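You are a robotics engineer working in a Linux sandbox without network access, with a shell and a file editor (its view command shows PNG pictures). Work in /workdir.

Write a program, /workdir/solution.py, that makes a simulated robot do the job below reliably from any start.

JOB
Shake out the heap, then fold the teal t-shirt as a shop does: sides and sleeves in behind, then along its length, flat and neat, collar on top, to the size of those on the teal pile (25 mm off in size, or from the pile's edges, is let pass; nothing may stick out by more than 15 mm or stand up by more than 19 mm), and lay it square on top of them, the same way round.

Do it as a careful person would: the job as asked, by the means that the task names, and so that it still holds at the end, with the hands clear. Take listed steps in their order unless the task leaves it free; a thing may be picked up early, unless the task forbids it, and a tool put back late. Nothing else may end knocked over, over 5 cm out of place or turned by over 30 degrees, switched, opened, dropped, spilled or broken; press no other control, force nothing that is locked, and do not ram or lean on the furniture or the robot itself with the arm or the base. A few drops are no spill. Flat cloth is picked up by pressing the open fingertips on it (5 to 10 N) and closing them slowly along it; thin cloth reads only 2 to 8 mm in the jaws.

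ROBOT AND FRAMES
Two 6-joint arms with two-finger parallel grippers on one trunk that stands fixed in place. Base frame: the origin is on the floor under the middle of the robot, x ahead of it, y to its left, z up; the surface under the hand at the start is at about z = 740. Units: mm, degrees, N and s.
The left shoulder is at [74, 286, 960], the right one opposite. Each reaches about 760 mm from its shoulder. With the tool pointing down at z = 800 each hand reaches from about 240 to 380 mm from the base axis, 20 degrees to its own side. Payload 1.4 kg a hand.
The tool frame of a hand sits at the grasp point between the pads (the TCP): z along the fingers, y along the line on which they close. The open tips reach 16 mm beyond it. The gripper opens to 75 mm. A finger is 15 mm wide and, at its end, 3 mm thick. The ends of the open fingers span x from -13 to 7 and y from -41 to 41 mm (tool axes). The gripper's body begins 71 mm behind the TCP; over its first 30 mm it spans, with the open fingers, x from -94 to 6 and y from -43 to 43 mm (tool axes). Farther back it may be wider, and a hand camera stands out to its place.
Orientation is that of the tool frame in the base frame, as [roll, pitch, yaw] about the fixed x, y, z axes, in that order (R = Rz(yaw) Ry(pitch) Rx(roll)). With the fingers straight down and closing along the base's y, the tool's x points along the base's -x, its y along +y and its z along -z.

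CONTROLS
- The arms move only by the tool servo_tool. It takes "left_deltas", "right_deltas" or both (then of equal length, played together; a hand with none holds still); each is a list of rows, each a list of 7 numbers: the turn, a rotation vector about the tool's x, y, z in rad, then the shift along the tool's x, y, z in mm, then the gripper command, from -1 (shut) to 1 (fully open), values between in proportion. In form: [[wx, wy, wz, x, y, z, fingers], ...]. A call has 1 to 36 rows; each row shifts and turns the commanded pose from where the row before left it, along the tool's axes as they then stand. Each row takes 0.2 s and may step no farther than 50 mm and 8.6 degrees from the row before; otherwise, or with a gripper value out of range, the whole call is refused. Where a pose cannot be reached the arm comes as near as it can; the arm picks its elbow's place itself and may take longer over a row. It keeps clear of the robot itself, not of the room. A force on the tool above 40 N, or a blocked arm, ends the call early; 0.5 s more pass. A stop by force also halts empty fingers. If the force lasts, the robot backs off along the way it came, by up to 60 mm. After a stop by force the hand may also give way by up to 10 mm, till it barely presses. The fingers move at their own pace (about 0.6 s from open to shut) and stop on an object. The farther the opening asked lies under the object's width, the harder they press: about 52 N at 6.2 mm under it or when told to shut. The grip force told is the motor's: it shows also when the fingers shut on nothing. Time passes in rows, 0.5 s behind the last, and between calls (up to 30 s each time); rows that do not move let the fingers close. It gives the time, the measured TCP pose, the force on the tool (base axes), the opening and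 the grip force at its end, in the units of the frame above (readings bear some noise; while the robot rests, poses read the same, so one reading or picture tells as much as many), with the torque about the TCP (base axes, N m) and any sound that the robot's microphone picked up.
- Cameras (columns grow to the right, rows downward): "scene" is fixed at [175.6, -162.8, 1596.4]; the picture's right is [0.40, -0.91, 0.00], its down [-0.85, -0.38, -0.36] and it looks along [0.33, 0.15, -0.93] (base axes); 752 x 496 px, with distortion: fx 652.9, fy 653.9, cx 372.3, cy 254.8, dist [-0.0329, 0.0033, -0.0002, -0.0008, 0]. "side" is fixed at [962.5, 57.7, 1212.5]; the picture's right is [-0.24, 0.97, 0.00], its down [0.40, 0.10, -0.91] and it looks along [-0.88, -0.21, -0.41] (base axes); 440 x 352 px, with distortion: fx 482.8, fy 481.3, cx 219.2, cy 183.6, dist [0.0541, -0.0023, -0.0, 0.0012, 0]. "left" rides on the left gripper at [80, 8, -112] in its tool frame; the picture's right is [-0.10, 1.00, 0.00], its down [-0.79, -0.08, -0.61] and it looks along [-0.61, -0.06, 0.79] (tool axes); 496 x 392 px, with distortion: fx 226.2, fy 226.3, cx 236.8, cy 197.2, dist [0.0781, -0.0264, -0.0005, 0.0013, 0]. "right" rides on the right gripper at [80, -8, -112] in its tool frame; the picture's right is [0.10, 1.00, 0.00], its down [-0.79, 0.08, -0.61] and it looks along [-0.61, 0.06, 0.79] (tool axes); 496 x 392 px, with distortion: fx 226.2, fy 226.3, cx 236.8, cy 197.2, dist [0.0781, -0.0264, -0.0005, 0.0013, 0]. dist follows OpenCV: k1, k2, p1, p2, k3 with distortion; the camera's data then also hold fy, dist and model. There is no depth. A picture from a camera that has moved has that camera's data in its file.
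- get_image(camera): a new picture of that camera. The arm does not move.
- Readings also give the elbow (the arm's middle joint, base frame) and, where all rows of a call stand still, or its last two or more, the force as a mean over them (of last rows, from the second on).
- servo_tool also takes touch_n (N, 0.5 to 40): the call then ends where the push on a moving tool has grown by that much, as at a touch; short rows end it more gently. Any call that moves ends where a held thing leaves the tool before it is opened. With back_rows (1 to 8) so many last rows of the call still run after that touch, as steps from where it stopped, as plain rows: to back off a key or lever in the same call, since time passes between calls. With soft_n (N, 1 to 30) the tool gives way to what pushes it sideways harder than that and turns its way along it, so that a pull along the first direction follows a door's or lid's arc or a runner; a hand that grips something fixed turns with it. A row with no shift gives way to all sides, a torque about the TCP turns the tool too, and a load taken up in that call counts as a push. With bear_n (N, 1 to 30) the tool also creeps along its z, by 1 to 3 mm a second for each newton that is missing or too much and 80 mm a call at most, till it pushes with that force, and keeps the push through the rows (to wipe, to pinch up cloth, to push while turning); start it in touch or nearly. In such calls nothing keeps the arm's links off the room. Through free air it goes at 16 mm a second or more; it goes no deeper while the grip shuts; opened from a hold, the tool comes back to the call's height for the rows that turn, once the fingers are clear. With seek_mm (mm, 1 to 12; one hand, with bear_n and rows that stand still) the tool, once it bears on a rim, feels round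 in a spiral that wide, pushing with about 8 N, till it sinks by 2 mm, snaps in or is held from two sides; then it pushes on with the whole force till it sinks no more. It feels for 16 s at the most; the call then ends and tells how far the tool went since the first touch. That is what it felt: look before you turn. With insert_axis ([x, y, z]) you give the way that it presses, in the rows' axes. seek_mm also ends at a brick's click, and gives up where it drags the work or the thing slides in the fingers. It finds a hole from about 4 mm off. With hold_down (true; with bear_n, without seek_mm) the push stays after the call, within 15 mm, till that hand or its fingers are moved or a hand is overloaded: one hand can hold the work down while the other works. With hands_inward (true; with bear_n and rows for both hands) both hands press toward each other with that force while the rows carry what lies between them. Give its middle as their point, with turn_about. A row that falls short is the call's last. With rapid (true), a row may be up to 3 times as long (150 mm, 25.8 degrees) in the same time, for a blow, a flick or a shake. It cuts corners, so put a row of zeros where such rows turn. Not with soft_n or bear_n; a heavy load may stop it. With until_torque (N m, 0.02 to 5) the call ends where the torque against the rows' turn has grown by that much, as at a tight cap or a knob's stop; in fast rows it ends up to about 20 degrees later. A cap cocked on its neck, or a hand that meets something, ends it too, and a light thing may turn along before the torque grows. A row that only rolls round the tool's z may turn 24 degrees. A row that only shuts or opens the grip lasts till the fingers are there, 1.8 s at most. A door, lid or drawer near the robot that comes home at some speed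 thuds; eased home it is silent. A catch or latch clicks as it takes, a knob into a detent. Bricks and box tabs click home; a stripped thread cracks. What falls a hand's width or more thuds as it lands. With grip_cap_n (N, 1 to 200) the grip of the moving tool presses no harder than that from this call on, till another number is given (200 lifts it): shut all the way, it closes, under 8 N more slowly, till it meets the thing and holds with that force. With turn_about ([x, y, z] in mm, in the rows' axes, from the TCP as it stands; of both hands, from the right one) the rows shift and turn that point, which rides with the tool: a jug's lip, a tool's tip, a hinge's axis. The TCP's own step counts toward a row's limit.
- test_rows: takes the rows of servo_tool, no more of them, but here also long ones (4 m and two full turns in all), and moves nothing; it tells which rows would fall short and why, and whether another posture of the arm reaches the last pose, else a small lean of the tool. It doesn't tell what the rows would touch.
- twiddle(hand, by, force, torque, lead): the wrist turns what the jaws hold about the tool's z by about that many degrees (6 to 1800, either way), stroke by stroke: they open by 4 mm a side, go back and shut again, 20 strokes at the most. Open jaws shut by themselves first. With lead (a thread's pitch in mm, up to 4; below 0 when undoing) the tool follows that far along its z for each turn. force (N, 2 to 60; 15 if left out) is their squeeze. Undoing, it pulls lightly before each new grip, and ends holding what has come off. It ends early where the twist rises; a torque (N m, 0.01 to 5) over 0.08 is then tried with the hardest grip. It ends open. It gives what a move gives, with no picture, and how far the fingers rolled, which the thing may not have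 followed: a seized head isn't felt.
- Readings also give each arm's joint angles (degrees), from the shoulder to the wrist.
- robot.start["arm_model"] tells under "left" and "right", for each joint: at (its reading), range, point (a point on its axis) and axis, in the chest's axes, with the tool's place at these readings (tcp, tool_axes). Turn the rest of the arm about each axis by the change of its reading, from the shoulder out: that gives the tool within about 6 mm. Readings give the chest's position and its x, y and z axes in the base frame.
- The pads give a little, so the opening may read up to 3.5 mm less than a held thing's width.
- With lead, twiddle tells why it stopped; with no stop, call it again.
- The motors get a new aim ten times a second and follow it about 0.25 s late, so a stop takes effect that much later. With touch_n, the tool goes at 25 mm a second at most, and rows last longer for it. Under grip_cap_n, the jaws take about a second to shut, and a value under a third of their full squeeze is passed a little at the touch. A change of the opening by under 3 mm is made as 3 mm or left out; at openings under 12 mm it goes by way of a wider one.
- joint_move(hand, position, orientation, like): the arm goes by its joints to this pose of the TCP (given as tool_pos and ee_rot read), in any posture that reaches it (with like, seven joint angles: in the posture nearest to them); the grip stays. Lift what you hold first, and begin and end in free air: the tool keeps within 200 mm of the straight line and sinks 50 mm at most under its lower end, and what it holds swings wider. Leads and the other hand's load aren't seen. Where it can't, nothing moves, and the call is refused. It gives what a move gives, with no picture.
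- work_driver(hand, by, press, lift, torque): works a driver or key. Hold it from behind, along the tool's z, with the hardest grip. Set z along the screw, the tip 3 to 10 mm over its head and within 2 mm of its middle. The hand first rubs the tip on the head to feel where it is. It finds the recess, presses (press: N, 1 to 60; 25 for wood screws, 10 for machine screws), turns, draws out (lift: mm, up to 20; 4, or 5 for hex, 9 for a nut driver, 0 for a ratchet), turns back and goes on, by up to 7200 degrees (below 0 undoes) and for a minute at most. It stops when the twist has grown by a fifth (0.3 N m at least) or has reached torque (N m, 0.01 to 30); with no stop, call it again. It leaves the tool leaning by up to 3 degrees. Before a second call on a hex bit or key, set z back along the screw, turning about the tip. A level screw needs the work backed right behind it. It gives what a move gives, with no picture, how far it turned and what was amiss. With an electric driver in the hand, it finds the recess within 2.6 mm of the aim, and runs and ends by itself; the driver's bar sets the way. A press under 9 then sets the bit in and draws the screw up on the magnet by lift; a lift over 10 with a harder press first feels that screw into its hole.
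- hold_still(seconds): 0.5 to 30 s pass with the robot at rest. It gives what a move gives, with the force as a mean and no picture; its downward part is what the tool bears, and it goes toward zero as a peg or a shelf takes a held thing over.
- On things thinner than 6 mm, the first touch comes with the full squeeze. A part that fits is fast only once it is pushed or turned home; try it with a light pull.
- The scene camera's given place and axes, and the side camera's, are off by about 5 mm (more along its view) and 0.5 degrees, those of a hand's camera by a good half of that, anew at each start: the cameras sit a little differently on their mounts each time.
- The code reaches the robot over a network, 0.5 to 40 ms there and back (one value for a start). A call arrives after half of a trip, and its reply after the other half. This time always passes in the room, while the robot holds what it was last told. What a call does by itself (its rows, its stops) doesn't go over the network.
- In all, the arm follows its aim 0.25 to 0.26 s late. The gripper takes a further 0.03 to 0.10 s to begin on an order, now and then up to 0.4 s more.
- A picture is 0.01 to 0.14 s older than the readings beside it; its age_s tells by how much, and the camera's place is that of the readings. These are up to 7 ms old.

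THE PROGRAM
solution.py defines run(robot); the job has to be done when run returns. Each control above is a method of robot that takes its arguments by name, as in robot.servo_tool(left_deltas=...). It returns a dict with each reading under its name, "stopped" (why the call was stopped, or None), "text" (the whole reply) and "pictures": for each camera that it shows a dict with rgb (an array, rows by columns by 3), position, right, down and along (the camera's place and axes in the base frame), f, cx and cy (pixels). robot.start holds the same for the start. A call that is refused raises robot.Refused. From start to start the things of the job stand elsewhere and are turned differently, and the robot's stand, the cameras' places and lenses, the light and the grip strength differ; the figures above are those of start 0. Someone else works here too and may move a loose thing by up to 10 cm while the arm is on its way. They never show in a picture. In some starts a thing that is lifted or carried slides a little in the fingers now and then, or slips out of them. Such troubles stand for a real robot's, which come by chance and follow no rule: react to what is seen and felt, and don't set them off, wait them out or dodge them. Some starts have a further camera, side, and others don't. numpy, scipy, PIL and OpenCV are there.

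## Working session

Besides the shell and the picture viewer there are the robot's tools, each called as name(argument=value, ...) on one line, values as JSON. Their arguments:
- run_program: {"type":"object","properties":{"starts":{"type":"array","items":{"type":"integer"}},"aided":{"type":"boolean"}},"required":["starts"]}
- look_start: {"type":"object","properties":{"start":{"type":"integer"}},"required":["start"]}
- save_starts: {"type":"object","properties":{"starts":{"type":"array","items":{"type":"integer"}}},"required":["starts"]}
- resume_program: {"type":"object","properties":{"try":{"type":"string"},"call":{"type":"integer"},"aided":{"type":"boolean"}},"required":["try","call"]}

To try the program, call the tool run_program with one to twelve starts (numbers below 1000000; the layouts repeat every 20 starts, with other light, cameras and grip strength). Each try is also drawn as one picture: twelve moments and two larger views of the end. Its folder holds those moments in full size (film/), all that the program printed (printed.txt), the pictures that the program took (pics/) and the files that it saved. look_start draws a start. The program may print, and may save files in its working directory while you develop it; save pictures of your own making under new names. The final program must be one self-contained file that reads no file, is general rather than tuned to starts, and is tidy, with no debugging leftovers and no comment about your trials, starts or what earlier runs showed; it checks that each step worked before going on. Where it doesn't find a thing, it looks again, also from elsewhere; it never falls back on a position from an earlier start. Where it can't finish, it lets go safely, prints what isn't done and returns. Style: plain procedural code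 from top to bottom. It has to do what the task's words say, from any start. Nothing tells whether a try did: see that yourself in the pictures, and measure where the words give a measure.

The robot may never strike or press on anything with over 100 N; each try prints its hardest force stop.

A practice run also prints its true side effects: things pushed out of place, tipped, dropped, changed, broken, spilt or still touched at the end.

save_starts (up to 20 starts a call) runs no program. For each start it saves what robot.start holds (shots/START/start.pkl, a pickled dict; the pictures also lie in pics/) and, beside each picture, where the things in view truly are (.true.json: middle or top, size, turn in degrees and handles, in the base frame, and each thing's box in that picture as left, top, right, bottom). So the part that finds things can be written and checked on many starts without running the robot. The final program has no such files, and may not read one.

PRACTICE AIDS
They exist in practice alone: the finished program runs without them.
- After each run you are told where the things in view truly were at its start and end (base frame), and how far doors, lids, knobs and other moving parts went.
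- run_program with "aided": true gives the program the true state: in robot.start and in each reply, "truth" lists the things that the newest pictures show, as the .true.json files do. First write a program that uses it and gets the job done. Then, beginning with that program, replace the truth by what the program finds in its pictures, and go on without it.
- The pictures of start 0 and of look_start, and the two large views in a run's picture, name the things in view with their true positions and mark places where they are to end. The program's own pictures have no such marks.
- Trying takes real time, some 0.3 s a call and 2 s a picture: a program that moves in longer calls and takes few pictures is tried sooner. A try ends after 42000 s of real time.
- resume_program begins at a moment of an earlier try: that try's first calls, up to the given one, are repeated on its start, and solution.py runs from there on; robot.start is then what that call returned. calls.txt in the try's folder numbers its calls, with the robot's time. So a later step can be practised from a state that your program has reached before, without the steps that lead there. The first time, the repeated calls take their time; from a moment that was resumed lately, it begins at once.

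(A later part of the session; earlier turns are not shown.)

```bash
cd /workdir; cat w/parts/b_see.py
```

```text
from a_motion import *
# ---------------------------------------------------------------- outlines on the table

TABLE_SIZE = (800.0, 1400.0)
BOARD_SIZE = (392.0, 322.0)
PILE_SIZE = (372.0, 286.0)
PILE_Z = TABLE_Z + 47
# Landmarks: their size, the layer of a picture that shows their edge, its height and its least step.
TABLE = {"table": (TABLE_SIZE, "light", TABLE_Z, 0.12)}
BOARD = {"board": (BOARD_SIZE, "wood", TABLE_Z + 5, 0.35)}

# The map of the table top: cell size, and the place of every cell.
CELL = 2.5
MAP_ORIGIN = np.array([50.0, -1000.0])
MAP_XY = MAP_ORIGIN + CELL * np.moveaxis(np.mgrid[:440, :640], 0, -1)


def rectangle(length, width):
    return np.array([(-1, -1), (1, -1), (1, 1), (-1, 1), (-1, -1)]) * (length / 2, width / 2)


def turned(points, degrees):
    c, s = unit(degrees)
    return np.asarray(points, float) @ np.array([[c, s], [-s, c]])


def placed(points, pose):
    """From a thing's own frame to the base frame; pose is x, y and turn."""
    return turned(points, pose[2]) + pose[:2]


def local(points, pose):
    return turned(np.asarray(points, float) - pose[:2], -pose[2])


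def inside(points, pose, size, margin=0):
    return (np.abs(local(points, pose)) < np.array(size) / 2 - margin).all(-1)


def beads(corners, spacing):
    """Points along a counter-clockwise line of corners, and their outward normals."""
    points, normals = [], []
    for a, b in zip(corners[:-1], corners[1:]):
        length = np.linalg.norm(b - a)
        count = max(1, round(length / spacing))
        points += [a + (b - a) * (k + 0.5) / count for k in range(count)]
        normals += [turned((b - a) / length, -90)] * count
    return np.array(points), np.array(normals)


def on_map(field, points):
    cells = (np.asarray(points, float) - MAP_ORIGIN) / CELL
    return ndimage.map_coordinates(np.asarray(field, np.float32), np.moveaxis(cells, -1, 0).reshape(2, -1),
                                   order=1).reshape(cells.shape[:-1])


def slopes_of(field, band):
    """The field's gradient on a map of half the size, smoothed over band mm; nan counts as no slope."""
    slopes = np.gradient(cv2.GaussianBlur(np.asarray(field, np.float32), (5, 5), 1)[::2, ::2])
    return np.array([cv2.GaussianBlur(np.nan_to_num(slope), (0, 0), band / CELL / 2) for slope in slopes])


def best_poses(slopes, points, normals, turns):
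    """For each turn, the place where a field falls off most across the outline; best first."""
    shape = (384, 480)
    spectra = np.fft.rfft2(slopes, shape)
    found = []
    for turn in turns:
        cells = np.round(turned(points, turn) / (2 * CELL)).astype(int) % shape
        kernel = np.zeros((2, *shape), np.float32)
        np.add.at(kernel, (slice(None), *cells.T), -turned(normals, turn).T)
        score = np.fft.irfft2((spectra * np.fft.rfft2(kernel).conj()).sum(0), shape)
        score = score[:slopes.shape[1], :slopes.shape[2]]
        cell = np.unravel_index(score.argmax(), score.shape)
        found.append((score[cell], np.array([*(MAP_ORIGIN + 2 * CELL * np.array(cell)), turn])))
    return [pose for _, pose in sorted(found, key=lambda item: -item[0])]


def edge_offsets(value_at, points, normals, reach, least):
    """How far along each normal the value falls most steeply; nan where it does not."""
    steps = np.arange(-reach - 4, reach + 4.01, 1.0)
    values = value_at(points[:, None] + normals[:, None] * steps[:, None])
    falls = ndimage.gaussian_filter1d(values[:, :-8] - values[:, 8:], 1.5, axis=1)
    best = np.nan_to_num(falls).argmax(1)
    sure = (falls[np.arange(len(best)), best] > least) & (best > 0) & (best < falls.shape[1] - 1)
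    return np.where(sure, steps[best + 4], np.nan)


def settle(field, points, normals, pose, reaches=(25, 12, 8)):
    """Draws an outline onto the field's edge; gives the pose and what is left at each point."""
    def offsets(reach):
        return edge_offsets(lambda p: on_map(field, p), placed(points, pose), turned(normals, pose[2]), reach, 0.3)

    pose = np.array(pose, float)
    for reach in reaches:
        off = offsets(reach)
        sure = np.isfinite(off)
        if sure.sum() < 5:
            break
        across = turned(normals[sure], pose[2])
        goal = placed(points[sure], pose) + across * off[sure, None]
        pose = pose + least_squares(
            lambda step: np.r_[((placed(points[sure], pose + step) - goal) * across).sum(1), 0.05 * step],
            np.zeros(3), loss="cauchy", f_scale=reach / 3).x
    return pose, offsets(30)


# ---------------------------------------------------------------- seeing

# Two postures of both arms; their four pictures cover the part of the table that is in reach.
VIEWS = ({"left": (2, 25, 79, 71, -43, -100), "right": (52, -2, 91, 74, -28, -106)},
         {"left": (-55, 3, 69, 79, 37, 110), "right": (-16, 24, 60, 82, -24, -110)})
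# Lower views, like the stances of the work, that serve to calibrate the arms: left x, y, heading, tilt.
NEAR_VIEWS = ((300, 300, 0, 0), (600, 300, 0, 30), (300, 200, 60, 0), (350, 330, -70, 0))
# What the shut gripper hides of its own camera's picture, in focal lengths from the centre.
GRIPPER_SHADOW = np.array([(-0.08, -0.22), (0.08, -0.22), (0.38, 0.22), (0.44, 0.41), (0.86, 0.45),
                           (0.86, 1.5), (-0.86, 1.5), (-0.86, 0.45), (-0.44, 0.41), (-0.38, 0.22)])
BEAM = (160.0, 440.0, 900.0)   # how far the robot's own beam reaches ahead, sideways and up

# How large each part of a camera's error is likely to be.
HAND_SPREAD = np.array([0.5, 0.5, 0.5, 3.5, 1.5, 3.5, 2.5, 2.5, 2.5, 0.3, 0.3, 0.3, 2, 2, 2.5])
SPREAD = {"left": HAND_SPREAD, "right": HAND_SPREAD, "scene": np.array([0.35, 0.35, 0.35, 3.5, 3.5, 3.5])}

world = {}   # the poses of the table, the board and the pile, as last seen


def prepare(picture, camera, joints=None):
    """Adds to a picture its brightness, tealness and woodness, and how far each pixel is from its rims."""
    rgb = picture["rgb"].astype(np.float32)
    clear = np.ones(rgb.shape[:2], np.uint8)
    if camera in HANDS:
        shadow = GRIPPER_SHADOW * picture["f"] + (picture["cx"], picture["cy"])
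        cv2.fillPoly(clear, [shadow.round().astype(np.int32)], 0)
    bright, spread = rgb.mean(2), np.ptp(rgb, axis=2)
    plain = (clear > 0) & (spread < 0.35 * bright)
    white = np.median(rgb[plain & (bright >= np.percentile(bright[plain], 60))], axis=0)
    red, green, blue = np.moveaxis(cv2.GaussianBlur(rgb / white, (0, 0), 0.6), -1, 0)
    light = np.log((red + green + blue) / 3 + 0.05)
    teal = np.clip((np.minimum(green, 1.15 * blue) - red) / (green + red + 0.08) / 0.27, 0, 1)
    return {**picture, "camera": camera, "joints": joints,
            "colour": np.dstack([red, green, blue]),
            "light": light, "teal": teal,
            "cloth": np.where((teal < 0.4) & (light < -1.1), np.float32("nan"), teal),
            "wood": np.clip((red - blue) / (red + blue + 0.15) / 0.27, 0, 1),
            "clear": cv2.distanceTransform(np.pad(clear, 1), cv2.DIST_L2, 3)[1:-1, 1:-1]}


def eye(picture, error=None):
    """True place and axes of the camera that took a picture."""
    camera = picture["camera"]
    error = errors[camera] if error is None else error
    place, axes = np.array(picture["position"]), np.array([picture["right"], picture["down"], picture["along"]]).T
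    if camera in HANDS:
        read_tool, read_axes = pose_for(camera, picture["joints"])
        true_tool, true_axes = true_pose(camera, picture["joints"], error)
        turn = true_axes @ read_axes.T
        place, axes = true_tool + turn @ (place - read_tool), turn @ axes
    return place + axes @ error[-3:], axes @ cv2.Rodrigues(np.radians(error[-6:-3]))[0]


def in_picture(picture, layer, points, z, error=None):
    """A layer of the picture at points of a level plane; nan where these are not in view."""
    place, axes = eye(picture, error)
    rays = (points - place[:2]) @ axes[:2] + (z - place[2]) * axes[2]
    x, y = np.moveaxis(np.clip(rays[..., :2] / np.maximum(rays[..., 2:], 1), -1.4, 1.4), -1, 0)
    k1, k2, p1, p2, k3 = picture["dist"]
    r2 = x * x + y * y
    scale = 1 + k1 * r2 + k2 * r2 ** 2 + k3 * r2 ** 3
    u = (picture["f"] * (x * scale + 2 * p1 * x * y + p2 * (r2 + 2 * x * x)) + picture["cx"]).astype(np.float32)
    v = (picture["fy"] * (y * scale + p1 * (r2 + 2 * y * y) + 2 * p2 * x * y) + picture["cy"]).astype(np.float32)
    passing = place[:2] + (points - place[:2]) * (place[2] - BEAM[2]) / (place[2] - z)
    hidden = (passing[..., 0] < BEAM[0]) & (np.abs(passing[..., 1]) < BEAM[1])
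    values = cv2.remap(picture[layer], u, v, cv2.INTER_LINEAR)
    values[hidden | (r2 > 1.95) | (cv2.remap(picture["clear"], u, v, cv2.INTER_LINEAR) < 2)] = np.nan
    return values


def chart(pictures, layer, z, past_pile=False):
    """Maps a layer at height z, each cell mostly from the picture that sees it best; nan where none does."""
    total, weights = 0, 0
    for picture in pictures:
        place, _ = eye(picture)
        slant = np.linalg.norm(MAP_XY - place[:2], axis=-1) / (place[2] - z)
        margin = np.nan_to_num(in_picture(picture, "clear", MAP_XY, z))
        values = in_picture(picture, layer, MAP_XY, z)
        weight = np.minimum(margin / 15, 1) ** 2 / (0.4 + slant ** 2) ** 4
        if past_pile:
            for height in (z, PILE_Z):
                passing = place[:2] + (MAP_XY - place[:2]) * (place[2] - height) / (place[2] - z)
                weight *= ~inside(passing, world["board"], BOARD_SIZE, -5)
        weight = (weight[..., None] if values.ndim == 3 else weight) * np.isfinite(values)
        total, weights = total + weight * np.nan_to_num(values), weights + weight
    return (total / np.where(weights > 1e-8, weights, np.nan)).astype(np.float32)


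def sightings(picture, landmarks, reach):
    """Rays to where a picture shows the landmarks' edges, with the points of the edges that they belong to."""
    place, axes = eye(picture)
    for name, (size, layer, z, least) in landmarks.items():
        points, normals = beads(rectangle(*size), 12)
        where, across = placed(points, world[name]), turned(normals, world[name][2])
        off = edge_offsets(lambda p: in_picture(picture, layer, p, z), where, across, reach, least)
        rays = np.c_[where + across * off[:, None], np.full(len(off), z)] - place
        pixel = np.maximum((rays ** 2).sum(1) / (place[2] - z) / 230, 1.2)
        shaded = (normals[:, 0] > 0.5) & (name == "table")   # the wall's shadow blurs the far edge
        sure = pixel < 9
        yield name, z, rays[sure] @ axes, points[sure], normals[sure], (pixel + 12 * shaded)[sure]


def align(pictures, landmarks, reaches, cameras=()):
    """Adjusts the landmarks' poses, and these cameras' errors, till all pictures agree on the landmarks' edges."""
    unknowns = {**{camera: errors[camera] for camera in cameras}, **{name: world[name] for name in landmarks}}
    state = np.concatenate(list(unknowns.values()))
    cuts = np.cumsum([len(value) for value in unknowns.values()])[:-1]
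    prior = np.diag(np.concatenate([SPREAD[camera] ** -2 for camera in cameras] + [np.zeros(3 * len(landmarks))]))

    def misfit(values):
        trial, terms = dict(zip(unknowns, np.split(values, cuts))), []
        for picture, edges in zip(pictures, seen):
            place, axes = eye(picture, trial.get(picture["camera"]))
            for name, z, rays, points, normals, pixel in edges:
                rays = rays @ axes.T
                hits = place[:2] + rays[:, :2] * (z - place[2]) / rays[:, 2:]
                terms.append(((local(hits, trial[name]) - points) * normals).sum(1) / pixel)
        return np.concatenate(terms)

    for reach in reaches:
        seen = [list(sightings(picture, landmarks, reach)) for picture in pictures]
        off = misfit(state)
        slopes = np.array([misfit(state + nudge) - off for nudge in 0.01 * np.eye(len(state))]).T / 0.01
        step = np.zeros(len(state))
        for tolerance in np.geomspace(reach / 3, max(0.5, reach / 12), 12):
            weighted = slopes.T * 0.3 / tolerance ** 2 / (1 + ((off + slopes @ step) / tolerance) ** 2)
            step = -np.linalg.solve(weighted @ slopes + prior + 1e-3 * np.eye(len(state)),
                                    weighted @ off + prior @ state)
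        state = state + step
        for name, value in zip(unknowns, np.split(state, cuts)):
            (errors if name in errors else world)[name] = value


def best_wrist(pictures, landmarks):
    """Tries all likely offsets of a wrist and gives those that show the landmarks' edges best."""
    trials = np.mgrid[-9:9.1:1, -4:4.1:1, -10:10.1:1.25].reshape(3, -1).T @ np.eye(3, len(HAND_SPREAD), 3)
    oddness = ((trials / HAND_SPREAD) ** 2).sum(1)
    trials, score = trials[oddness < 10], -oddness[oddness < 10] / 4
    for name, (size, layer, z, least) in landmarks.items():
        points, normals = beads(rectangle(*size), 25)
        where, across = placed(points, world[name]), turned(normals, world[name][2])
        line = where[:, None] + across[:, None] * np.array([-35, -12, 12])[:, None]
        for index, trial in enumerate(trials):
            for picture in pictures:
                deep, inside, outside = in_picture(picture, layer, line, z, trial).T
                score[index] += np.nansum(np.clip((inside - outside) / least, 0, 2) * (deep > outside))
    return trials[score.argmax()]


def calibrate(high, low):
    """Finds the table, the board, and how the arms and cameras truly stand against their readings."""
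    slopes = sum(slopes_of(in_picture(picture, "light", MAP_XY, TABLE_Z), 20) for picture in high)
    world["table"] = best_poses(slopes, *beads(rectangle(*TABLE_SIZE), 20), range(-30, 31, 2))[0]
    align(high, TABLE, (80, 60, 40, 20), errors)
    slopes = sum(slopes_of(in_picture(picture, "teal", MAP_XY, PILE_Z), 15) for picture in high)
    world["board"] = best_poses(slopes, *beads(rectangle(*PILE_SIZE), 10), range(-44, 45, 2))[0]
    align(high, TABLE | BOARD, (35, 20), errors)
    for hand in HANDS:
        errors[hand] = best_wrist([picture for picture in high if picture["camera"] == hand], TABLE | BOARD)
    align(high + low, TABLE | BOARD, (30, 25, 20, 12, 8, 6, 6), errors)


def find_board(pictures):
    wood = np.where(inside(MAP_XY, world["table"], TABLE_SIZE, -40), chart(pictures, "wood", TABLE_Z + 5), np.nan)
    world["board"] = best_poses(slopes_of(wood, 5), *beads(rectangle(*BOARD_SIZE), 10), range(-44, 45, 2))[0]
    align(pictures, BOARD, (15, 8, 6))


def take_picture(camera):
    joints = joints_for(camera, *aim[camera][:2]) if camera in HANDS else None
    return prepare(robot.get_image(camera=camera)["pictures"][camera], camera, joints)


def look(hands=HANDS):
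    """Pictures of the table from above, by the cameras of these empty hands."""
    pictures = []
    for view in VIEWS:
        sweep({hand: [view[hand]] for hand in hands}, grip=-1, rest=1)
        pictures += [take_picture(hand) for hand in hands]
    sweep({hand: [REST[hand]] for hand in hands})
    return pictures


def find_bearings():
    """Looks from above and from nearby, and calibrates by what is seen."""
    high, low = [take_picture("scene")] + look(), []
    for x, y, heading, tilt in NEAR_VIEWS:
        sweep({hand: [joints_for(hand, np.array([x, y * SIDE[hand], 940.0]), tool_axes(heading * SIDE[hand], tilt))]
               for hand in HANDS}, rest=1)
        low += [take_picture(hand) for hand in HANDS]
    sweep({hand: [REST[hand]] for hand in HANDS})
    calibrate(high, low)
```

```bash
cd /workdir; cat w/parts/c_hands.py
```

```text
from b_see import *
# ---------------------------------------------------------------- working with the fingertips

FINGER = 14.0   # from the grasp point to where cloth is held, along the fingers
SLANT = 0.55   # how far off square the board can be pushed
# The hand's camera, body and wrist: where they are on the tool, how far the robot's beam keeps them off, and their girth.
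BULKY_PARTS = (((80, 0, -112), (201, 490, 892), 30), ((-44, 0, -100), (252, 540, 1060), 55), ((-44, 0, -166), (0, 0, 0), 55))
SWIVELS, TILTS = np.meshgrid(np.arange(-90, 91, 5.0), np.arange(-30, 124, 3.0), indexing="ij")


def tip_of(hand, read=False):
    """Where the fingertips are told to be, or where they are read to be, corrected."""
    axes = Rotation.from_euler("xyz", readings[hand + "_ee_rot"], degrees=True).as_matrix()
    position, axes = true_pose(hand, joints_for(hand, *((measured(hand), axes) if read else aim[hand][:2])))
    return position + FINGER * axes[:, 2]


def stance(hand):
    """Heading and tilt of the tool, as it is told to be."""
    axes = true_pose(hand, joints_for(hand, *aim[hand][:2]))[1]
    heading = wrap(bearing(axes[:, :2] @ unit(90 + rolls[hand] * SIDE[hand])) - 90)
    return heading, np.degrees(np.arctan2(axes[:2, 2] @ unit(heading), -axes[2, 2]))


def clear_of_shelf(place, girth):
    """Furniture may stand a hand's width beyond the table's left end."""
    return local(place, world["table"])[..., 1] < TABLE_SIZE[1] / 2 + 60 - girth


def options(hand, tip, heading, firmness=1.0, lean=0, roll=0, finger=FINGER):
    """Joint angles and awkwardness of every stance that puts the fingertips here; inf where none does."""
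    axes = tool_axes(heading + SWIVELS, TILTS, -roll * SIDE[hand])
    joints = true_joints(hand, tip - finger * axes[..., 2], axes)
    room = np.minimum(joints - JOINT_LOW, JOINT_HIGH - joints)
    clear = room.min(-1) > 0
    for corner, gap in (((100, 0, -112), 22), ((0, 50, -75), -8), ((0, -50, -75), -8)):
        place = at_height(tip, max(tip[2], TABLE_Z + 6)) + axes @ np.subtract(corner, (0, 0, finger))
        clear &= place[..., 2] > gap + np.where(inside(place[..., :2], world["board"], PILE_SIZE, -15), PILE_Z, TABLE_Z)
    tool, axes = pose_for(hand, joints)
    clear &= reach(hand, (tool - axes @ (44.4, 0, 166.2))[..., :2]) > 80   # the wrist keeps off the turntable's axis
    elbow = shoulder(hand)[:2] + np.moveaxis((20 + 324 * unit(joints[..., 1])[1]) * unit(joints[..., 0]), 0, -1)
    clear &= clear_of_shelf(elbow, 50)
    for part, keep_out, girth in BULKY_PARTS:
        place = tool + axes @ part
        clear &= (np.abs(place) > keep_out).any(-1) & clear_of_shelf(place[..., :2], girth)
    cost = firmness * (SWIVELS / 20) ** 2 + ((TILTS - lean) / (12 if lean else 50)) ** 2
    cost += (np.maximum(0, 10 - room) ** 2).sum(-1) / 60
    return joints, np.where(clear, cost, np.inf)


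def awkwardness(hand, tip, heading=0.0, firmness=1.0, lean=0, roll=0):
    return options(hand, tip, heading, firmness, lean, roll)[1].min()


def postures(hand, tips, turns, firmness, lean, start=None):
    """The smoothest and least awkward joint angles along a path of the fingertips; turns are headings and rolls."""
    def change(swivel, tilt):
        return ((SWIVELS - swivel) / 5) ** 2 + ((TILTS - tilt) / 6) ** 2

    totals, choices = [], []
    total = np.zeros(SWIVELS.shape) if start is None else change(start[0] - turns[0][0], start[1])
    steps = -np.add.outer(np.arange(-3, 4) ** 2, (np.arange(-6, 7) / 2) ** 2)
    for tip, (heading, roll) in zip(tips, turns):
        joints, cost = options(hand, tip, heading, firmness, lean, roll)
        total = ndimage.grey_erosion(total, structure=steps, mode="nearest") + cost
        if not np.isfinite(total.min()):
            raise Trouble(f"the {hand} hand cannot reach {np.round(tip)}")
        totals.append(total)
        choices.append(joints)
    path, onward = [], 0
    for total, joints in zip(totals[::-1], choices[::-1]):
        best = np.unravel_index((total + onward).argmin(), total.shape)
        onward = change(SWIVELS[best], TILTS[best])
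        path.append(joints[best])
    return path[::-1]


def carry(paths, headings=None, pace=45, firmness=1.0, lean=0, roll=None):
    """Moves the fingertips together along lines of points, turning evenly to the given headings and roll."""
    corners = {hand: np.array([tip_of(hand), *path], float) for hand, path in paths.items()}
    legs = np.max([np.linalg.norm(np.diff(points, axis=0), axis=1) for points in corners.values()], axis=0)
    turn = max(abs(heading - stance(hand)[0]) for hand, heading in headings.items()) if headings else 0
    counts = np.ceil(np.maximum(legs / pace, turn / 8 * legs / (legs.sum() + 1e-6))).clip(1).astype(int)
    routes = {}
    for hand, points in corners.items():
        tips = np.vstack([np.linspace(a, b, count + 1)[1:] for a, b, count in zip(points, points[1:], counts)])
        first = stance(hand)
        last = headings[hand] if headings else first[0], rolls[hand] if roll is None else roll
        routes[hand] = postures(hand, tips, np.linspace((first[0], rolls[hand]), last, len(tips) + 1)[1:], firmness, lean, first)
    if roll is not None:
        rolls.update(dict.fromkeys(paths, roll))
    sweep(routes, 140)


def shift(moves, grip=None, rows=1):
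    """Small moves of the hands that leave their turn as it is."""
    play({hand: [(aim[hand][0] + np.array(move) * k / rows, aim[hand][1]) for k in range(1, rows + 1)]
          for hand, move in moves.items()}, grip)


def ease_off(hands):
    """Takes the push off hands that press on the table, so that they do not spring aside when they rise."""
    shift({hand: measured(hand) - aim[hand][0] for hand in hands}, rows=2)


def retire(hands):
    """Takes empty hands up and back to where they rest."""
    routes = {}
    for hand in hands:
        joints = joints_for(hand, *aim[hand][:2])
        raised = joints - (0, 25, 0, 0, 0, 0) if aim[hand][0][2] < 1000 else joints
        routes[hand] = [raised, REST[hand]]
    sweep(routes)


def peek(hand, spot, offsets=(-90, 90)):
    """Pictures of the table before and behind a spot, by the camera of an empty hand."""
    pictures = []
    for offset in offsets:
        joints, cost = options(hand, at_height(np.add(spot, (offset, 0)), TABLE_Z), 0, 3, finger=320)
        sweep({hand: [joints[np.unravel_index(cost.argmin(), cost.shape)]]}, grip=-1, rest=1)
        pictures.append(take_picture(hand))
    return pictures


def hover(spots, headings, grip, firmness, lean=0, roll=0, height=18):
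    """Brings open hands from above to just over their spots."""
    routes = {}
    for hand, spot in spots.items():
        tips = [at_height(spot, TABLE_Z + height + above) for above in (152, 102, 52, 0)]
        routes[hand] = postures(hand, tips, [(headings[hand], roll)] * 4, firmness, lean)
        rolls[hand] = roll
    sweep({hand: route[:3] for hand, route in routes.items()}, grip=grip)
    sweep({hand: route[3:] for hand, route in routes.items()}, pace=30)


def press(spots, force=8):
    """Lowers the fingertips onto their spots till they bear on the table with about this force."""
    unloaded, give, paths = {}, {}, {}
    for hand, spot in spots.items():
        unloaded[hand] = readings[hand + "_contact_force"][2]
        # mm for each newton: the soft arm gives way upward and outward
        give[hand] = at_height(0.55 * unit(bearing(spot - shoulder(hand)[:2])), 1) * reach(hand, spot) ** 2 / 100000
        touch = aim[hand][0] + at_height(0.7 * (spot - tip_of(hand, read=True)[:2]).clip(-10, 10), TABLE_Z - 4 - tip_of(hand)[2])
        paths[hand] = [(place, aim[hand][1]) for place in ((aim[hand][0] + touch) / 2, touch, touch - 0.65 * force * give[hand])]
    play(paths)
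    excess = {hand: np.clip(readings[hand + "_contact_force"][2] - unloaded[hand] - force, -4, 6) for hand in spots}
    if max(map(abs, excess.values())) > 2:
        shift({hand: excess[hand] * give[hand] for hand in spots})


def pinch(spots, headings, opening=0.4, firmness=1.0, lean=0, thick=()):
    """Presses the open fingertips on the cloth and shuts them along it, across the heading.

    The hands named in thick open wider, as they have to pick up both of the shirt's layers."""
    def openings(wider):
        return {hand: min(opening + 0.25 * (hand in thick) + wider, 1) for hand in spots}

    hover(spots, headings, openings(0), firmness, lean)
    for wider in (0.2, 0.4, 0.4):
        press(spots)
        shift({hand: (0, 0, 0) for hand in spots}, grip=-1)
        holding.update(hand for hand in spots if readings[hand + "_grip_width"] > (2.7 if hand in thick else 1))
        spots = {hand: spot for hand, spot in spots.items() if hand not in holding}
        if not spots:
            return
        shift({hand: (0, 0, 0) for hand in spots}, grip=openings(wider))
        shift({hand: (0, 0, TABLE_Z + 25 - tip_of(hand)[2]) for hand in spots}, rows=3)
    raise Trouble("the fingers did not pick up the cloth")


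def let_go(hands):
    """Opens the hands and draws them up."""
    holding.difference_update(hands)
    shift({hand: (0, 0, 0) for hand in hands}, grip=0.1)
    carry({hand: [at_height(tip_of(hand), max(tip_of(hand)[2] + 30, TABLE_Z + 200))] for hand in hands}, pace=40, firmness=0.3)


def gap():
    return np.linalg.norm(tip_of("left", read=True) - tip_of("right", read=True))


def pull_taut():
    """Moves the hands apart till the cloth between them holds them back; gives its length."""
    across = tip_of("left") - tip_of("right")
    across /= np.linalg.norm(across)
    while gap() < 860:
        strain = np.linalg.norm(tip_of("left") - tip_of("right")) - gap()
        if strain > 30:
            return gap()
        carry({hand: [tip_of(hand) + (50 - strain) / 2 * SIDE[hand] * across] for hand in HANDS}, firmness=0.3)
    raise Trouble("the hands do not hold the same cloth")


def shake(hands, stroke, times=2):
    carry({hand: [tip_of(hand) + np.array(stroke) * out for out in (1, 1, 0, 0) * times] for hand in hands},
          pace=140, firmness=0.3)


def slide(hand, spot, poses, heading, opening):
    """Slides cloth through poses under the fingertips; the spot and the heading are in its own frame."""
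    hover({hand: placed(spot, poses[0])}, {hand: poses[0][2] + heading}, opening, 3, height=35)
    carry({hand: [at_height(placed(spot, poses[0]), TABLE_Z - 7)]}, pace=15, firmness=3)
    spot = local(tip_of(hand, read=True)[:2], poses[0])
    carry({hand: [at_height(placed(spot, pose), TABLE_Z - 7) for pose in poses[1:]]}, {hand: poses[-1][2] + heading}, 32, 3)
    shift({hand: at_height(placed(spot, poses[-1]) - tip_of(hand, read=True)[:2], 0)})
    ease_off([hand])
    carry({hand: [tip_of(hand) + z * UP for z in (50, 180)]})
    retire([hand])


def moved(pose, step):
    """A pose shifted along its own axes."""
    return np.array([*placed(step, pose), pose[2]])


def pivoted(pose, pivot, turn):
    """A pose swung about one of its own points till it has this turn."""
    return moved(np.array([*placed(pivot, pose), turn]), np.negative(pivot))


def push_line(board, goal):
    """Where a fingertip starts, meets the board's long edge and ends, to push it to the goal and turn it on the way."""
    ahead, aside = local(goal[:2], board)
    if abs(aside) < 20 < abs(ahead):   # lengthwise it can only be moved in a zigzag
        ahead, aside = ahead / 2, np.copysign(ahead / 2 / SLANT, -200 - board[1])
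    side, turn = np.sign(aside), np.clip(np.radians(goal[2] - board[2]) / abs(aside), -0.0022, 0.0022)
    way = np.array([np.clip(ahead / abs(aside) + side * turn * BOARD_SIZE[1] / 2, -SLANT, SLANT), side])
    contact = -way * (BOARD_SIZE[1] / 2 + 3) + (BOARD_SIZE[1] / 2 * turn * aside / np.expm1(abs(aside) / 215), 0)
    for nearer in range(0, 201, 20):
        line = placed(contact - (nearer, 0) + np.outer([-16, 0, min(abs(aside) + 16, 260 - nearer)], way), board)
        if awkwardness("right", at_height(line[0], TABLE_Z), board[2], 10) < 8:
            return line
    raise Trouble("the board's edge is out of reach")


def move_board(goal, good=lambda pose: False):
    """Pushes the board towards a goal with the right hand's shut fingers till it is seen in a good place."""
    for _ in range(9):
        board = world["board"]
        if good(board) or np.abs(local(goal[:2], board)).max() <= 20:
            return
        print('board', board, 'goal', goal)
        start, contact, end = push_line(board, goal)
        hover({"right": start}, {"right": board[2]}, -1, 10)
        carry({"right": [at_height(point, TABLE_Z + 1) for point in (start, end)]}, {"right": board[2]}, 15, 10)
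        clear = end + start - contact
        carry({"right": [at_height(clear, TABLE_Z + 10), at_height(clear, TABLE_Z + 190)]}, firmness=3)
        retire(["right"])
        find_board(look())
    raise Trouble("the board would not slide to its place")
```

```bash
cd /workdir; cat w/parts/d_shirt.py
```

```text
from c_hands import *
# ---------------------------------------------------------------- finding the shirt

# The shirt's own frame starts in the middle of its hem; x runs across it, and the collar lies towards -y.
HALF_OUTLINE = -np.array([(231, 0), (238, 395), (283, 377), (357, 482), (323, 532), (213, 607),
                          (93, 657), (78, 673), (50, 658), (20, 652)], float)
OUTLINE = np.vstack([HALF_OUTLINE, HALF_OUTLINE[::-1] * (-1, 1), HALF_OUTLINE[:1]])
CUFF = HALF_OUTLINE[3]   # the near sleeve's outermost tip
FOLD = 139.0   # from the middle to a side fold
SHOULDER, NECK, COLLAR = -637.0, -652.0, -673.0   # where the shirt ends: at a side fold, in the middle, and at most


def largest_patch(field):
    labels, count = ndimage.label(ndimage.binary_opening(field > 0.5, iterations=2))
    sizes = np.bincount(labels.ravel())[1:]
    if not count or sizes.max() * CELL ** 2 < 1500:
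        raise Trouble("the shirt is not in sight")
    return ndimage.binary_fill_holes(ndimage.binary_dilation(labels == 1 + sizes.argmax(), iterations=3, mask=field > 0.5))


def cloth_on_table(pictures, z=TABLE_Z + 3):
    """A map that is 1 on the shirt, 0 on the bare table and nan where neither is seen; and the shirt's cells."""
    field = chart(pictures, "cloth", z, past_pile=True)
    shirt = largest_patch(field)
    return np.where(shirt, np.fmax(field, ndimage.binary_erosion(shirt, iterations=2)), field), shirt


def heap_on_table():
    """The cells that the shirt covers in every view, so that its height adds nothing to its outline."""
    pictures = look()
    views = [in_picture(picture, "cloth", MAP_XY, TABLE_Z + 6) for picture in pictures]
    views.append(np.where(np.abs(MAP_XY[..., 1] + 40) < 240,
                          in_picture(take_picture("scene"), "cloth", MAP_XY, TABLE_Z + 6), np.nan))
    return largest_patch(np.where(inside(MAP_XY, world["board"], BOARD_SIZE, -10), 0, np.fmin.reduce(views)))


def outermost_tip(shirt, origin):
    """The shirt's tip that is farthest from origin: where to pinch it, and the way that it points."""
    points = MAP_XY[shirt]
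    tip = points[np.linalg.norm(points - origin, axis=1).argmax()]
    direction = bearing(tip - points[np.linalg.norm(points - tip, axis=1) < 60].mean(0))
    tip = points[np.linalg.norm(points - tip, axis=1) < 25].mean(0)
    return tip, direction


def piece(wanted):
    points, normals = beads(OUTLINE, 8)
    keep = wanted(*points.T)
    return points[keep], normals[keep]


# Pieces of the outline on the side that is nearer to the robot.
HEM_PIECE = piece(lambda x, y: (x < 20) & (y > -220))
SHOULDER_PIECE = piece(lambda x, y: (x < 85) & (y < -590))
# The chest with one sleeve, by how it is turned when the shirt is laid out from the other sleeve and the hem.
CHEST_PIECES = {-46: piece(lambda x, y: (x < 90) & (y < -300)), -134: piece(lambda x, y: (x > -90) & (y < -300))}
# The two ends of the shirt once its sides are folded in.
CHEST_END = tuple(map(np.vstack, zip(piece(lambda x, y: (np.abs(x) < FOLD) & (y < -600)),
                                     beads(np.array([(-FOLD, -450), (-FOLD, SHOULDER)]), 8),
                                     beads(np.array([(FOLD, SHOULDER), (FOLD, -450)]), 8))))
HEM_END = beads(np.array([(FOLD, -170), (FOLD, 0), (-FOLD, 0), (-FOLD, -170)]), 8)
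PAST_HEM = 68.0   # how far beyond the hem the shoulders are laid


def fit(field, outline, pose, tolerance=5):
    """Settles a piece of the outline on the map; gives its pose and the share of it that fits."""
    pose, off = settle(field, *outline, pose)
    return pose, np.mean(np.abs(off) < tolerance)


def search(field, outline, turns, tolerance=5):
    poses = best_poses(slopes_of(field, tolerance + 1), *outline, turns)
    return max((fit(field, outline, pose, tolerance) for pose in poses[:5]), key=lambda found: found[1])


def edge_at(field, pose, start, end, reach=45):
    """How far the cloth's edge lies outside of a line in the frame of pose; outside is on the line's right."""
    points, normals = beads(np.array([start, end], float), 8)
    off = edge_offsets(lambda p: on_map(field, p), placed(points, pose), turned(normals, pose[2]), reach, 0.3)
    if np.isfinite(off).mean() < 0.3:
        raise Trouble("an edge of the shirt is not where it should be")
    return np.nanmedian(off)


def shows_print(pictures, pose):
    chest = placed(np.mgrid[-70:71:5, -530:-420:5].reshape(2, -1).T, pose)
    share = np.mean(on_map(chart(pictures, "teal", TABLE_Z + 3), chest) < 0.4)
    print("print", share)
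    return share > 0.025


# ---------------------------------------------------------------- room on the table

def on_table(points, margin):
    return inside(points, world["table"], TABLE_SIZE, margin).all()


def choose_bed():
    """Where the shirt is to lie once its sides are folded: collar to the right, on the table and in reach."""
    return np.array([445.0, max(y for y in range(100, 291, 5) if y == 100 or on_table((790, y), 0)), 0.0])


def board_places(side, turn):
    """Places on the table to which the board can be pushed from where it belongs, the nearest first."""
    for distance in range(0, 520, 10):
        for slant in sorted(np.linspace(-0.9, 0.9, 9) * SLANT, key=abs):
            pose = np.array([*placed(distance * np.array([slant, side]), world["home"]), turn])
            if on_table(placed(rectangle(*BOARD_SIZE), pose), -70):
                yield pose


def make_room():
    """Slides the board to the right till it is clear of the bed, but still in reach."""
    def effort(pose):
        return reach("right", placed((0, -BOARD_SIZE[1] / 2), pose)).clip(570) + 0.3 * np.linalg.norm(pose - world["home"])

    def room(pose):
        return COLLAR - local(placed(rectangle(*BOARD_SIZE), pose), world["bed"])[:, 1].max()

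    goal = min((pose for pose in board_places(-1, world["bed"][2]) if room(pose) > 55), key=effort)
    print("room", goal, reach("right", placed((0, -BOARD_SIZE[1] / 2), goal)))
    move_board(goal, lambda pose: room(pose) > 28)


# ---------------------------------------------------------------- from a heap to a flat shirt

def across(direction, hand, spot):
    """The heading at which the jaws shut along a direction."""
    outward = bearing(spot - shoulder(hand)[:2]) / 2
    return outward + wrap(2 * (direction + 90 - outward)) / 2


def pinch_tip(hand, shirt, origin):
    spot, direction = outermost_tip(shirt, origin)
    pinch({hand: spot}, {hand: across(direction, hand, spot)})


def raised(hand, height):
    return at_height(tip_of(hand), max(tip_of(hand)[2], TABLE_Z + height))


def hold_up(middle, length, height, roll=0):
    """Raises the cloth between the hands, level and taut; gives its length."""
    carry({hand: [raised(hand, 90), (450, middle + SIDE[hand] * length / 2, TABLE_Z + height)] for hand in HANDS},
          dict.fromkeys(HANDS, 0), 60, 0.3, roll=roll)
    return pull_taut()


def take_heap():
    """Takes the shirt by its outermost tip, with the right hand if that reaches it."""
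    shirt = heap_on_table()
    middle = MAP_XY[shirt].mean(0)
    shirt &= np.minimum(reach("left", MAP_XY), reach("right", MAP_XY)) < 680
    shirt &= inside(MAP_XY, world["table"], TABLE_SIZE, 15) & (MAP_XY[..., 0] > 250)
    spot, _ = outermost_tip(shirt, middle)
    pinch_tip("right" if reach("right", spot) < max(650, reach("left", spot)) else "left", shirt, middle)


def hand_over():
    """The left hand trails the shirt to the right, where the right hand takes the same tip."""
    retire(["right"])
    carry({"left": [raised("left", 160), (420, 170, 1400), (420, 140, 1100), (420, -150, TABLE_Z + 50),
                    (420, -200, TABLE_Z + 15)]}, {"left": -45}, 60, 0.1)
    let_go(["left"])
    retire(["left"])
    pinch_tip("right", heap_on_table(), (420, 370))


def shake_out(middle):
    """Shakes the shirt from the right hand, and takes the trailing corner with the left; gives their distance."""
    for z in (1390, 1180):
        retire(["left"])
        carry({"right": [raised("right", 160), (400, -60, 1300), (380, -100, 1530)]}, {"right": 35}, 60, 0.1)
        shake(["right"], (-20, 105, -15))
        carry({"right": [(390, -180, z + 100), (410, -330, z), (430, -450, z - 170)]}, {"right": -10}, 45, 0.1)
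        trail = np.where(MAP_XY[..., 1] > -280, chart(peek("left", (405, -40)), "cloth", TABLE_Z + 3), 0)
        if (trail > 0.5).sum() * CELL ** 2 > 3000:
            pinch_tip("left", largest_patch(trail), (430, -640))
            return hold_up(middle, min(gap(), 630), 550)
    raise Trouble("the shirt does not hang down from the hand")


def lay_away(middle, length, start, far, height):
    """Sweeps the shirt between the hands away over the table, so fast that what hangs down trails and lands flat."""
    def first_in_reach(choices, z):
        x = next((x for x in choices if all(awkwardness(hand, np.array([x, lanes[hand], TABLE_Z + z]), 0, 0.3, roll=rolls[hand]) < 8
                                            for hand in HANDS)), choices[-1])
        print("lay", x, z, length)
        return x, TABLE_Z + z

    lanes = {hand: middle + SIDE[hand] * (length + 16) / 2 for hand in HANDS}
    ends = np.array([first_in_reach(range(290, 450, 10), start), first_in_reach(range(far, 700, -5), height)])
    for shares, pace in (((0,), 40), ((0, 0, 0.17, 0.34, 0.51, 0.66, 0.78, 0.87, 0.93, 0.97, 1), 140)):
        way = ends[0] + np.outer(shares, ends[1] - ends[0])
        carry({hand: [(x, lanes[hand], z) for x, z in way] for hand in HANDS}, dict.fromkeys(HANDS, 0), pace, 0.3)


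def take_shoulders():
    """Regrips till the hands hold a sleeve and the opposite corner, lays the chest out, and takes it by the shoulders."""
    middle = max(y for y in range(-200, 31, 5) if on_table((740, y + 375), 0))
    for attempt in range(10):
        if "right" not in holding:
            hand_over()
        length = shake_out(middle)
        print("diagonal", length)
        if length < 722:   # not yet a sleeve and the opposite corner
            let_go(["left" if length > 600 and attempt % 2 == 0 else "right"])
            continue
        shake(HANDS, (-130, 0, 0))
        lay_away(middle, length, 490, 725, 75)
        let_go(["right"])
        field, _ = cloth_on_table(peek("right", (400, middle - 90)))
        for turn, outline in CHEST_PIECES.items():
            pose, share = search(field, outline, range(turn - 15, turn + 16, 3), 14)
            print("sleeve", pose, share)
            if share > 0.55 and abs(pose[2] - turn) < 12:
                let_go(["left"])
                retire(HANDS)
                pinch({hand: placed((-206 * SIDE[hand], -595), pose) for hand in HANDS}, {"left": -45, "right": 50})
                return
    raise Trouble("the shirt would not open")


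def take_one_side():
    """Shakes the shirt by its shoulders, so that front and back hang true, and takes the hem below the right hand."""
    middle = world["bed"][1] - 230
    length = hold_up(middle, 370, 690)
    print("shoulders", length)
    shake(HANDS, (-110, 0, 0))
    devrun.snap()
    lay_away(middle, length, 660, 820, 280)
    devrun.snap()
    carry({"left": [(740, middle + 20, TABLE_Z + 130)], "right": [(760, middle - 370, TABLE_Z + 200)]}, pace=50, firmness=0.3)
    let_go(["left"])
    _, shirt = cloth_on_table(peek("left", (400, middle - 130)))
    corner = outermost(shirt, np.zeros(3), (-1, -1), (200, middle - 330), (560, middle))
    print("corner", corner)
    pinch({"left": corner + (15, 4)}, {"left": -20}, 0.2)
    spread_out(95)


# ---------------------------------------------------------------- folding

def spread_out(roll):
    """Shakes the shirt by a shoulder and a corner of the hem, and lays it out."""
    middle = world["bed"][1] - 305
    length = hold_up(middle, 550, 630, roll)
    print("side", length)
    shake(HANDS, (-130, 0, 0))
    devrun.snap()
    lay_away(middle, length, 595, 820, 110)
    let_go(HANDS)
    retire(HANDS)


def outermost(shirt, pose, way, low, high):
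    """The shirt's last point in one direction, within a box; all in the frame of pose."""
    points = local(MAP_XY[shirt], pose)
    points = points[((points > low) & (points < high)).all(1)]
    if not len(points):
        raise Trouble("the shirt does not lie spread out")
    return points[points @ way > (points @ way).max() - 4].mean(0)


def find_flat_shirt():
    """Maps the spread shirt; gives its pose as the hem and as the near shoulder show it, and whether it lies face up."""
    pictures = look()
    field, shirt = cloth_on_table(pictures)
    (hem, hem_share), (top, top_share) = (search(field, outline, range(-21, 22, 3)) for outline in (HEM_PIECE, SHOULDER_PIECE))
    print("inspect", hem, hem_share, top, top_share)
    if min(hem_share, top_share) < 0.55 or np.linalg.norm(placed((0, NECK), top) - placed((0, NECK), hem)) > 90:
        raise Trouble("the shirt does not lie flat")
    return field, shirt, hem, top, shows_print(pictures, top)


def hem_corner(shirt, hem):
    return outermost(shirt, hem, (-1, 1), (-300, -150), (0, 50))


def fold_first_side():
    """Lifts the shirt, face up, by the near fold line, so that this side drops behind it, and lays it on its face."""
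    for attempt in range(2):
        _, shirt, hem, top, face_up = find_flat_shirt()
        if face_up:
            break
        if attempt:
            raise Trouble("the shirt's front is not to be seen")
        pinch({"left": placed(hem_corner(shirt, hem) + (2, -16), hem), "right": placed((-212, -590), top)},
              {"left": hem[2] - 90, "right": top[2] + 90}, 0.2, 2, 25)
        spread_out(-65)
    edge = outermost(shirt, hem, (0, 1), (-FOLD - 40, -100), (-FOLD - 25, 50))[1]
    pinch({"left": placed((-FOLD - 4, edge - 22), hem), "right": placed((-FOLD - 12, SHOULDER + 20), top)},
          {hand: top[2] - 90 * SIDE[hand] for hand in HANDS}, 0.1, 2, 25, ["left"])
    middle = world["bed"][1] + SHOULDER / 2
    lay_away(middle, hold_up(middle, gap(), 560, -65), 540, 795, 45)
    let_go(HANDS)
    retire(HANDS)


def fold_second_side():
    """Turns the near side and its sleeve over like a page, about a line parallel to the first fold."""
    field, shirt, hem, top, face_up = find_flat_shirt()
    body = np.array([*hem[:2], bearing(hem[:2] - placed((0, NECK), top)) - 90])
    far = [(FOLD + 10 + edge_at(field, body, (FOLD + 10, y - 60), (FOLD + 10, y + 60)), y) for y in (-100, -500)]
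    cuff = placed(outermost(shirt, body, (-1, 0), (-450, -560), (0, -400)), body)
    print("fold", far, "slack", placed(CUFF, body) - cuff, body)
    if face_up or np.linalg.norm(placed(CUFF, body) - cuff) > 48:
        raise Trouble("the first side is not folded in neatly")
    far = placed(far, body)
    strip = moved(np.array([*far[0], bearing(far[0] - far[1]) - 90]), (-FOLD - 9, 100))   # the fold's height hides 9 mm
    pinch({"left": placed(hem_corner(shirt, hem) + (-2, -14), hem), "right": cuff + (10, -20)},
          {"left": hem[2] - 90, "right": top[2] + 100}, 0.1)
    drawn = strip - (0, 0, np.degrees(max(0, placed((0, -500), strip)[0] - 660) / 500))
    print("strip", strip, drawn)
    arcs = {}
    for hand in HANDS:
        radius, y = local(tip_of(hand, read=True)[:2], strip) + (FOLD, 4 * SIDE[hand])
        arcs[hand] = [at_height(placed((radius * unit(angle)[0] - FOLD, y), drawn),
                                TABLE_Z + 8 + angle / 15 - 0.88 * radius * unit(angle)[1]) for angle in range(0, 181, 30)]
    carry({hand: arc[:1] for hand, arc in arcs.items()}, pace=20)
    carry({hand: arc[1:] for hand, arc in arcs.items()}, {"left": strip[2] - 90, "right": strip[2] + 55}, 35)
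    holding.clear()
    shift(dict.fromkeys(HANDS, (0, 0, 0)), grip=0.1)
    carry({"left": [tip_of("left") + (45, 0, z) for z in (0, 180)], "right": [tip_of("right") + (25, 0, z) for z in (12, 180)]},
          pace=25, firmness=0.3)
    retire(HANDS)


def side_edges(field, pose, y):
    """Where the two side folds are, around y in the frame of pose."""
    return (-FOLD - edge_at(field, pose, (-FOLD, y + 30), (-FOLD, y - 30)),
            FOLD + edge_at(field, pose, (FOLD, y - 30), (FOLD, y + 30)))


def boxed(shirt, turns):
    """The pose of the smallest rectangle round the cloth, in the middle of its end towards +y."""
    turn = min(turns, key=lambda turn: np.ptp(turned(MAP_XY[shirt], -turn), axis=0).prod())
    x, y = turned(MAP_XY[shirt], -turn).T
    return np.array([*turned(((x.min() + x.max()) / 2, y.max()), turn), turn])


def near_edge(y):
    """Where the table begins, at this distance to the side."""
    return next(x for x in range(100, 600) if on_table((x, y), 0))


def swing_round():
    """Swings the collar end towards the robot, as far as the table goes, so that both hands reach the shoulders."""
    field, shirt = cloth_on_table(look(), TABLE_Z + 5)
    poses = [centred(field, boxed(shirt, range(-20, 21)), (-100, -500))]
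    widths = [np.ptp(side_edges(field, poses[0], y)) for y in (-60, -300, -550)]
    print("widths", widths)
    while len(poses) < 20:
        pose = pivoted(poses[-1], (0, -160), poses[-1][2] - 4)
        corner = placed((-FOLD, SHOULDER), pose)
        if corner[0] < 238 or not on_table(corner, 0):
            break
        poses.append(pose)
    print("swing", poses[-1])
    slide("right", (-105, -500), poses, 30, -0.2)


def centred(field, pose, stations):
    """A pose set midway between the side folds, as they lie at two places along the shirt."""
    low, high = (placed((np.mean(side_edges(field, pose, y)), y), pose) for y in stations)
    return moved(np.array([*high, wrap(bearing(low - high) - 90)]), (0, -stations[1]))


def find_end(field, outline, turns, stations):
    """The shirt's pose as one end of it shows it, once its sides are folded in."""
    pose, share = search(field, outline, turns, 8)
    print("end", pose, share)
    if share < 0.55:
        raise Trouble("the sides are not folded in neatly")
    return centred(field, pose, stations)


def fold_length():
    """Rolls the chest over onto the hem's half, so low that the sleeves cannot drop out.

    The arms are too short for one stroke: between strokes they press down and draw the whole shirt nearer."""
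    def tip(hand, pose, y, z):
        return at_height(placed((-SIDE[hand] * (lane + 10 * (z < 0)), y), pose), TABLE_Z + z)   # pressing hands close in

    def headings(pose):
        return {hand: pose[2] + 90 - 90 * SIDE[hand] for hand in HANDS}

    def go(*steps):
        carry({hand: [tip(hand, *step) for step in steps] for hand in HANDS}, headings(steps[-1][0]), 28, lean=27)
        devrun.snap(("side", "scene"))

    def middle():
        return np.mean([tip_of(hand, read=True)[:2] for hand in HANDS], axis=0)

    def farthest(pose):
        for y in np.arange(-25, SHOULDER + 200, -10):
            if all(awkwardness(hand, tip(hand, pose, y, -4), headings(pose)[hand], lean=27) < 9 for hand in HANDS):
                break
        return y

    def draw(poses, y):
        go((poses[0], y, 0))
        held = local(middle(), poses[0])
        go(*[(pose, y, -4) for pose in poses[1:]])
        ease_off(HANDS)
        return moved(np.array([*middle(), poses[-1][2]]), -held)

    field, _ = cloth_on_table(look(), TABLE_Z + 5)
    chest = find_end(field, CHEST_END, range(-78, -23, 3), (-450, -590))
    hem = find_end(field, HEM_END, range(-66, -11, 3), (-50, -230))
    lane = np.ptp(side_edges(field, chest, -590)) / 2 - 14
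    ends = {hand: SHOULDER - edge_at(field, chest, (-SIDE[hand] * (lane - 6) - 8, SHOULDER), (-SIDE[hand] * (lane - 6) + 8, SHOULDER))
            for hand in HANDS}
    print("lane", lane, ends, chest, hem, np.ptp(side_edges(field, hem, -50)))
    pinch({hand: tip(hand, chest, ends[hand] + 2, 0)[:2] for hand in HANDS}, headings(chest), 0.2, 3, 27)
    y = farthest(hem)
    go((chest, SHOULDER + 25, 30), (chest, SHOULDER + 65, 52), (chest, SHOULDER + 130, 52), (hem, y, 54))
    pivot = (0, -110)
    drawn = moved(hem, (0, (placed(pivot, hem)[0] - pivot[1] + (SHOULDER + y) / 2 - 215) / unit(hem[2])[1]))
    hem = draw([hem] + [pivoted(drawn, pivot, turn) for turn in np.linspace(hem[2], -94, 7)], y)
    picture = take_picture("scene")
    devrun.keep([picture])
    print("stroke", y, drawn, hem)
    seen, share = search(in_picture(picture, "cloth", MAP_XY, TABLE_Z + 8), HEM_END, range(-111, -50, 3), 10)
    print("hem", seen, share, bearing(seen[:2] - middle()) - 90)
    hem = seen if share > 0.4 else hem
    hem[2] = bearing(hem[:2] - middle()) - 90
    y = farthest(hem)
    go((hem, local(middle(), hem)[1] + 10, 48), (hem, y, 56))
    hem = draw([hem, moved(hem, (0, y - PAST_HEM - 25))], y)
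    print("stroke", y, hem)
    go((hem, y - 10, 70), (hem, PAST_HEM - 24, 120), (hem, PAST_HEM - 8, 70), (hem, PAST_HEM, 25))
    let_go(HANDS)
    retire(HANDS)


def find_packet(pictures):
    """The folded shirt's pose, in the middle of its crease and with x towards the collar; its size; the crease's skew."""
    field, shirt = cloth_on_table(pictures, TABLE_Z + 10)
    points = MAP_XY[shirt]
    pose = centred(field, boxed(shirt, range(50, 131)), (-60, -280))
    left, right = (edge_at(field, pose, (x + 35, 0), (x - 35, 0)) for x in (75, -75))
    crease = (left + right) / 2
    size = crease - local(points, pose)[:, 1].min(), np.ptp(side_edges(field, pose, crease - 40))
    print("packet", moved(pose, (0, crease)) - (0, 0, 90), size, np.ptp(local(points, pose), axis=0), bearing((150, left - right)))
    return moved(pose, (0, crease)) - (0, 0, 90), size, bearing((150, left - right))


def scoop(packet, width):
    """Slips a finger of each hand under the folded shirt, from the sides and near the crease, and grips it there.

    Gives where each hand holds it, in its own frame, and at what height that hand felt the table."""
    spots = {hand: placed((35, SIDE[hand] * (width / 2 + 12)), packet) for hand in HANDS}
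    hover(spots, {hand: packet[2] - 60 * SIDE[hand] for hand in HANDS}, 0.2, 0.5, 63, 90, 40)
    shift(dict.fromkeys(HANDS, (0, 0, -37)), rows=3)
    grips = {hand: np.array([35, SIDE[hand] * width / 2, TABLE_Z - 16 + (measured(hand) - aim[hand][0])[2]]) for hand in HANDS}
    steer(grips, packet, [(0, 12, 17), (2, -16, 17)], pace=10)
    for hand in HANDS:   # a finger that has jammed on the table is raised a little
        grips[hand][2] += 5 * (np.linalg.norm(measured(hand) - aim[hand][0]) > 20)
    steer(grips, packet, [(2, -16, 17), (5, -44, 17)], pace=10)
    shift(dict.fromkeys(HANDS, (0, 0, 0)), grip=-1)
    holding.update(HANDS)
    for hand in HANDS:
        grips[hand][:2] = local(tip_of(hand, read=True)[:2], packet) + (-6, 14 * SIDE[hand])
    print("grips", grips)
    return grips


def steer(grips, pose, steps, pace=25, heading=60, lean=63):
    """Moves the hands to their grips on a folded shirt at this pose, and by steps ahead, outward and up from there."""
    paths = {hand: [grips[hand] + np.multiply(step, (1, SIDE[hand], 1)) for step in steps] for hand in HANDS}
    carry({hand: [at_height(placed(point[:2], pose), point[2]) for point in path] for hand, path in paths.items()},
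          {hand: pose[2] - heading * SIDE[hand] for hand in HANDS}, pace, 0.5, lean=lean, roll=90)
    devrun.snap(("side", "scene"))


def release(grips, pose, height, heading=60, lean=63):
    """Opens the hands and draws the lower fingers out from under the folded shirt."""
    holding.clear()
    shift(dict.fromkeys(HANDS, (0, 0, 0)), grip=-0.2)
    steer(grips, pose, [(-8, 55, height + 8), (-8, 70, height + 60)], 20, heading, lean)
    steer(grips, np.array([380, pose[1], 0]), [(0, 90, 280)], 60, heading, 30)
    retire(HANDS)


def push_away():
    """Slides the folded shirt to the back of the table, so that the board fits in before it."""
    packet, (_, width), world["skew"] = find_packet(look())
    if abs(packet[1]) > 15 or abs(packet[2]) > 4:
        centre = placed((175, 0), packet)
        lever = np.clip(125 ** 2 * np.radians(packet[2]) * centre[1] / (centre[1] ** 2 + 100), -100, 100)
        slide("left", (175 + lever, 0), np.linspace(packet, (max(centre[0] - 175, 280), 0, 0), 3), 0, 1)
        packet, (_, width), _ = find_packet(look())
    grips = scoop(packet, width)
    goal = np.array([min(625, near_edge(0) + TABLE_SIZE[0] - 360), 0, 0])
    steer(grips, packet, [(0, 0, 6)], 12)
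    steer(grips, goal, [(0, 0, 6)])
    release(grips, goal, 0)


def bring_board():
    pictures = look()
    find_board(pictures)
    goal = moved(find_packet(pictures)[0] * (1, 1, 0), (-BOARD_SIZE[0] / 2 - 20, -4))
    move_board(goal)


def stack():
    """Draws the folded shirt up onto the pile, crease first."""
    pictures = look()
    find_board(pictures)
    packet, (_, width), skew = find_packet(pictures)
    packet[2] += skew - world["skew"]   # any bend that the push has left comes out when it is drawn
    end = moved(world["board"], (-PILE_SIZE[0] / 2 - 6, 4)) + (0, 0, 1)
    grips = scoop(packet, width)
    steer(grips, packet, [(0, 0, 40), (-10, 2, 85)], 20)
    steer(grips, end, [(330, 2, 85), (170, 2, 75)])
    steer(grips, end, [(0, 2, 75), (0, 2, 62)], 25, 70, 30)
    release(grips, end, 56, 70, 30)


def put_board_back():
    move_board(world["home"])
```

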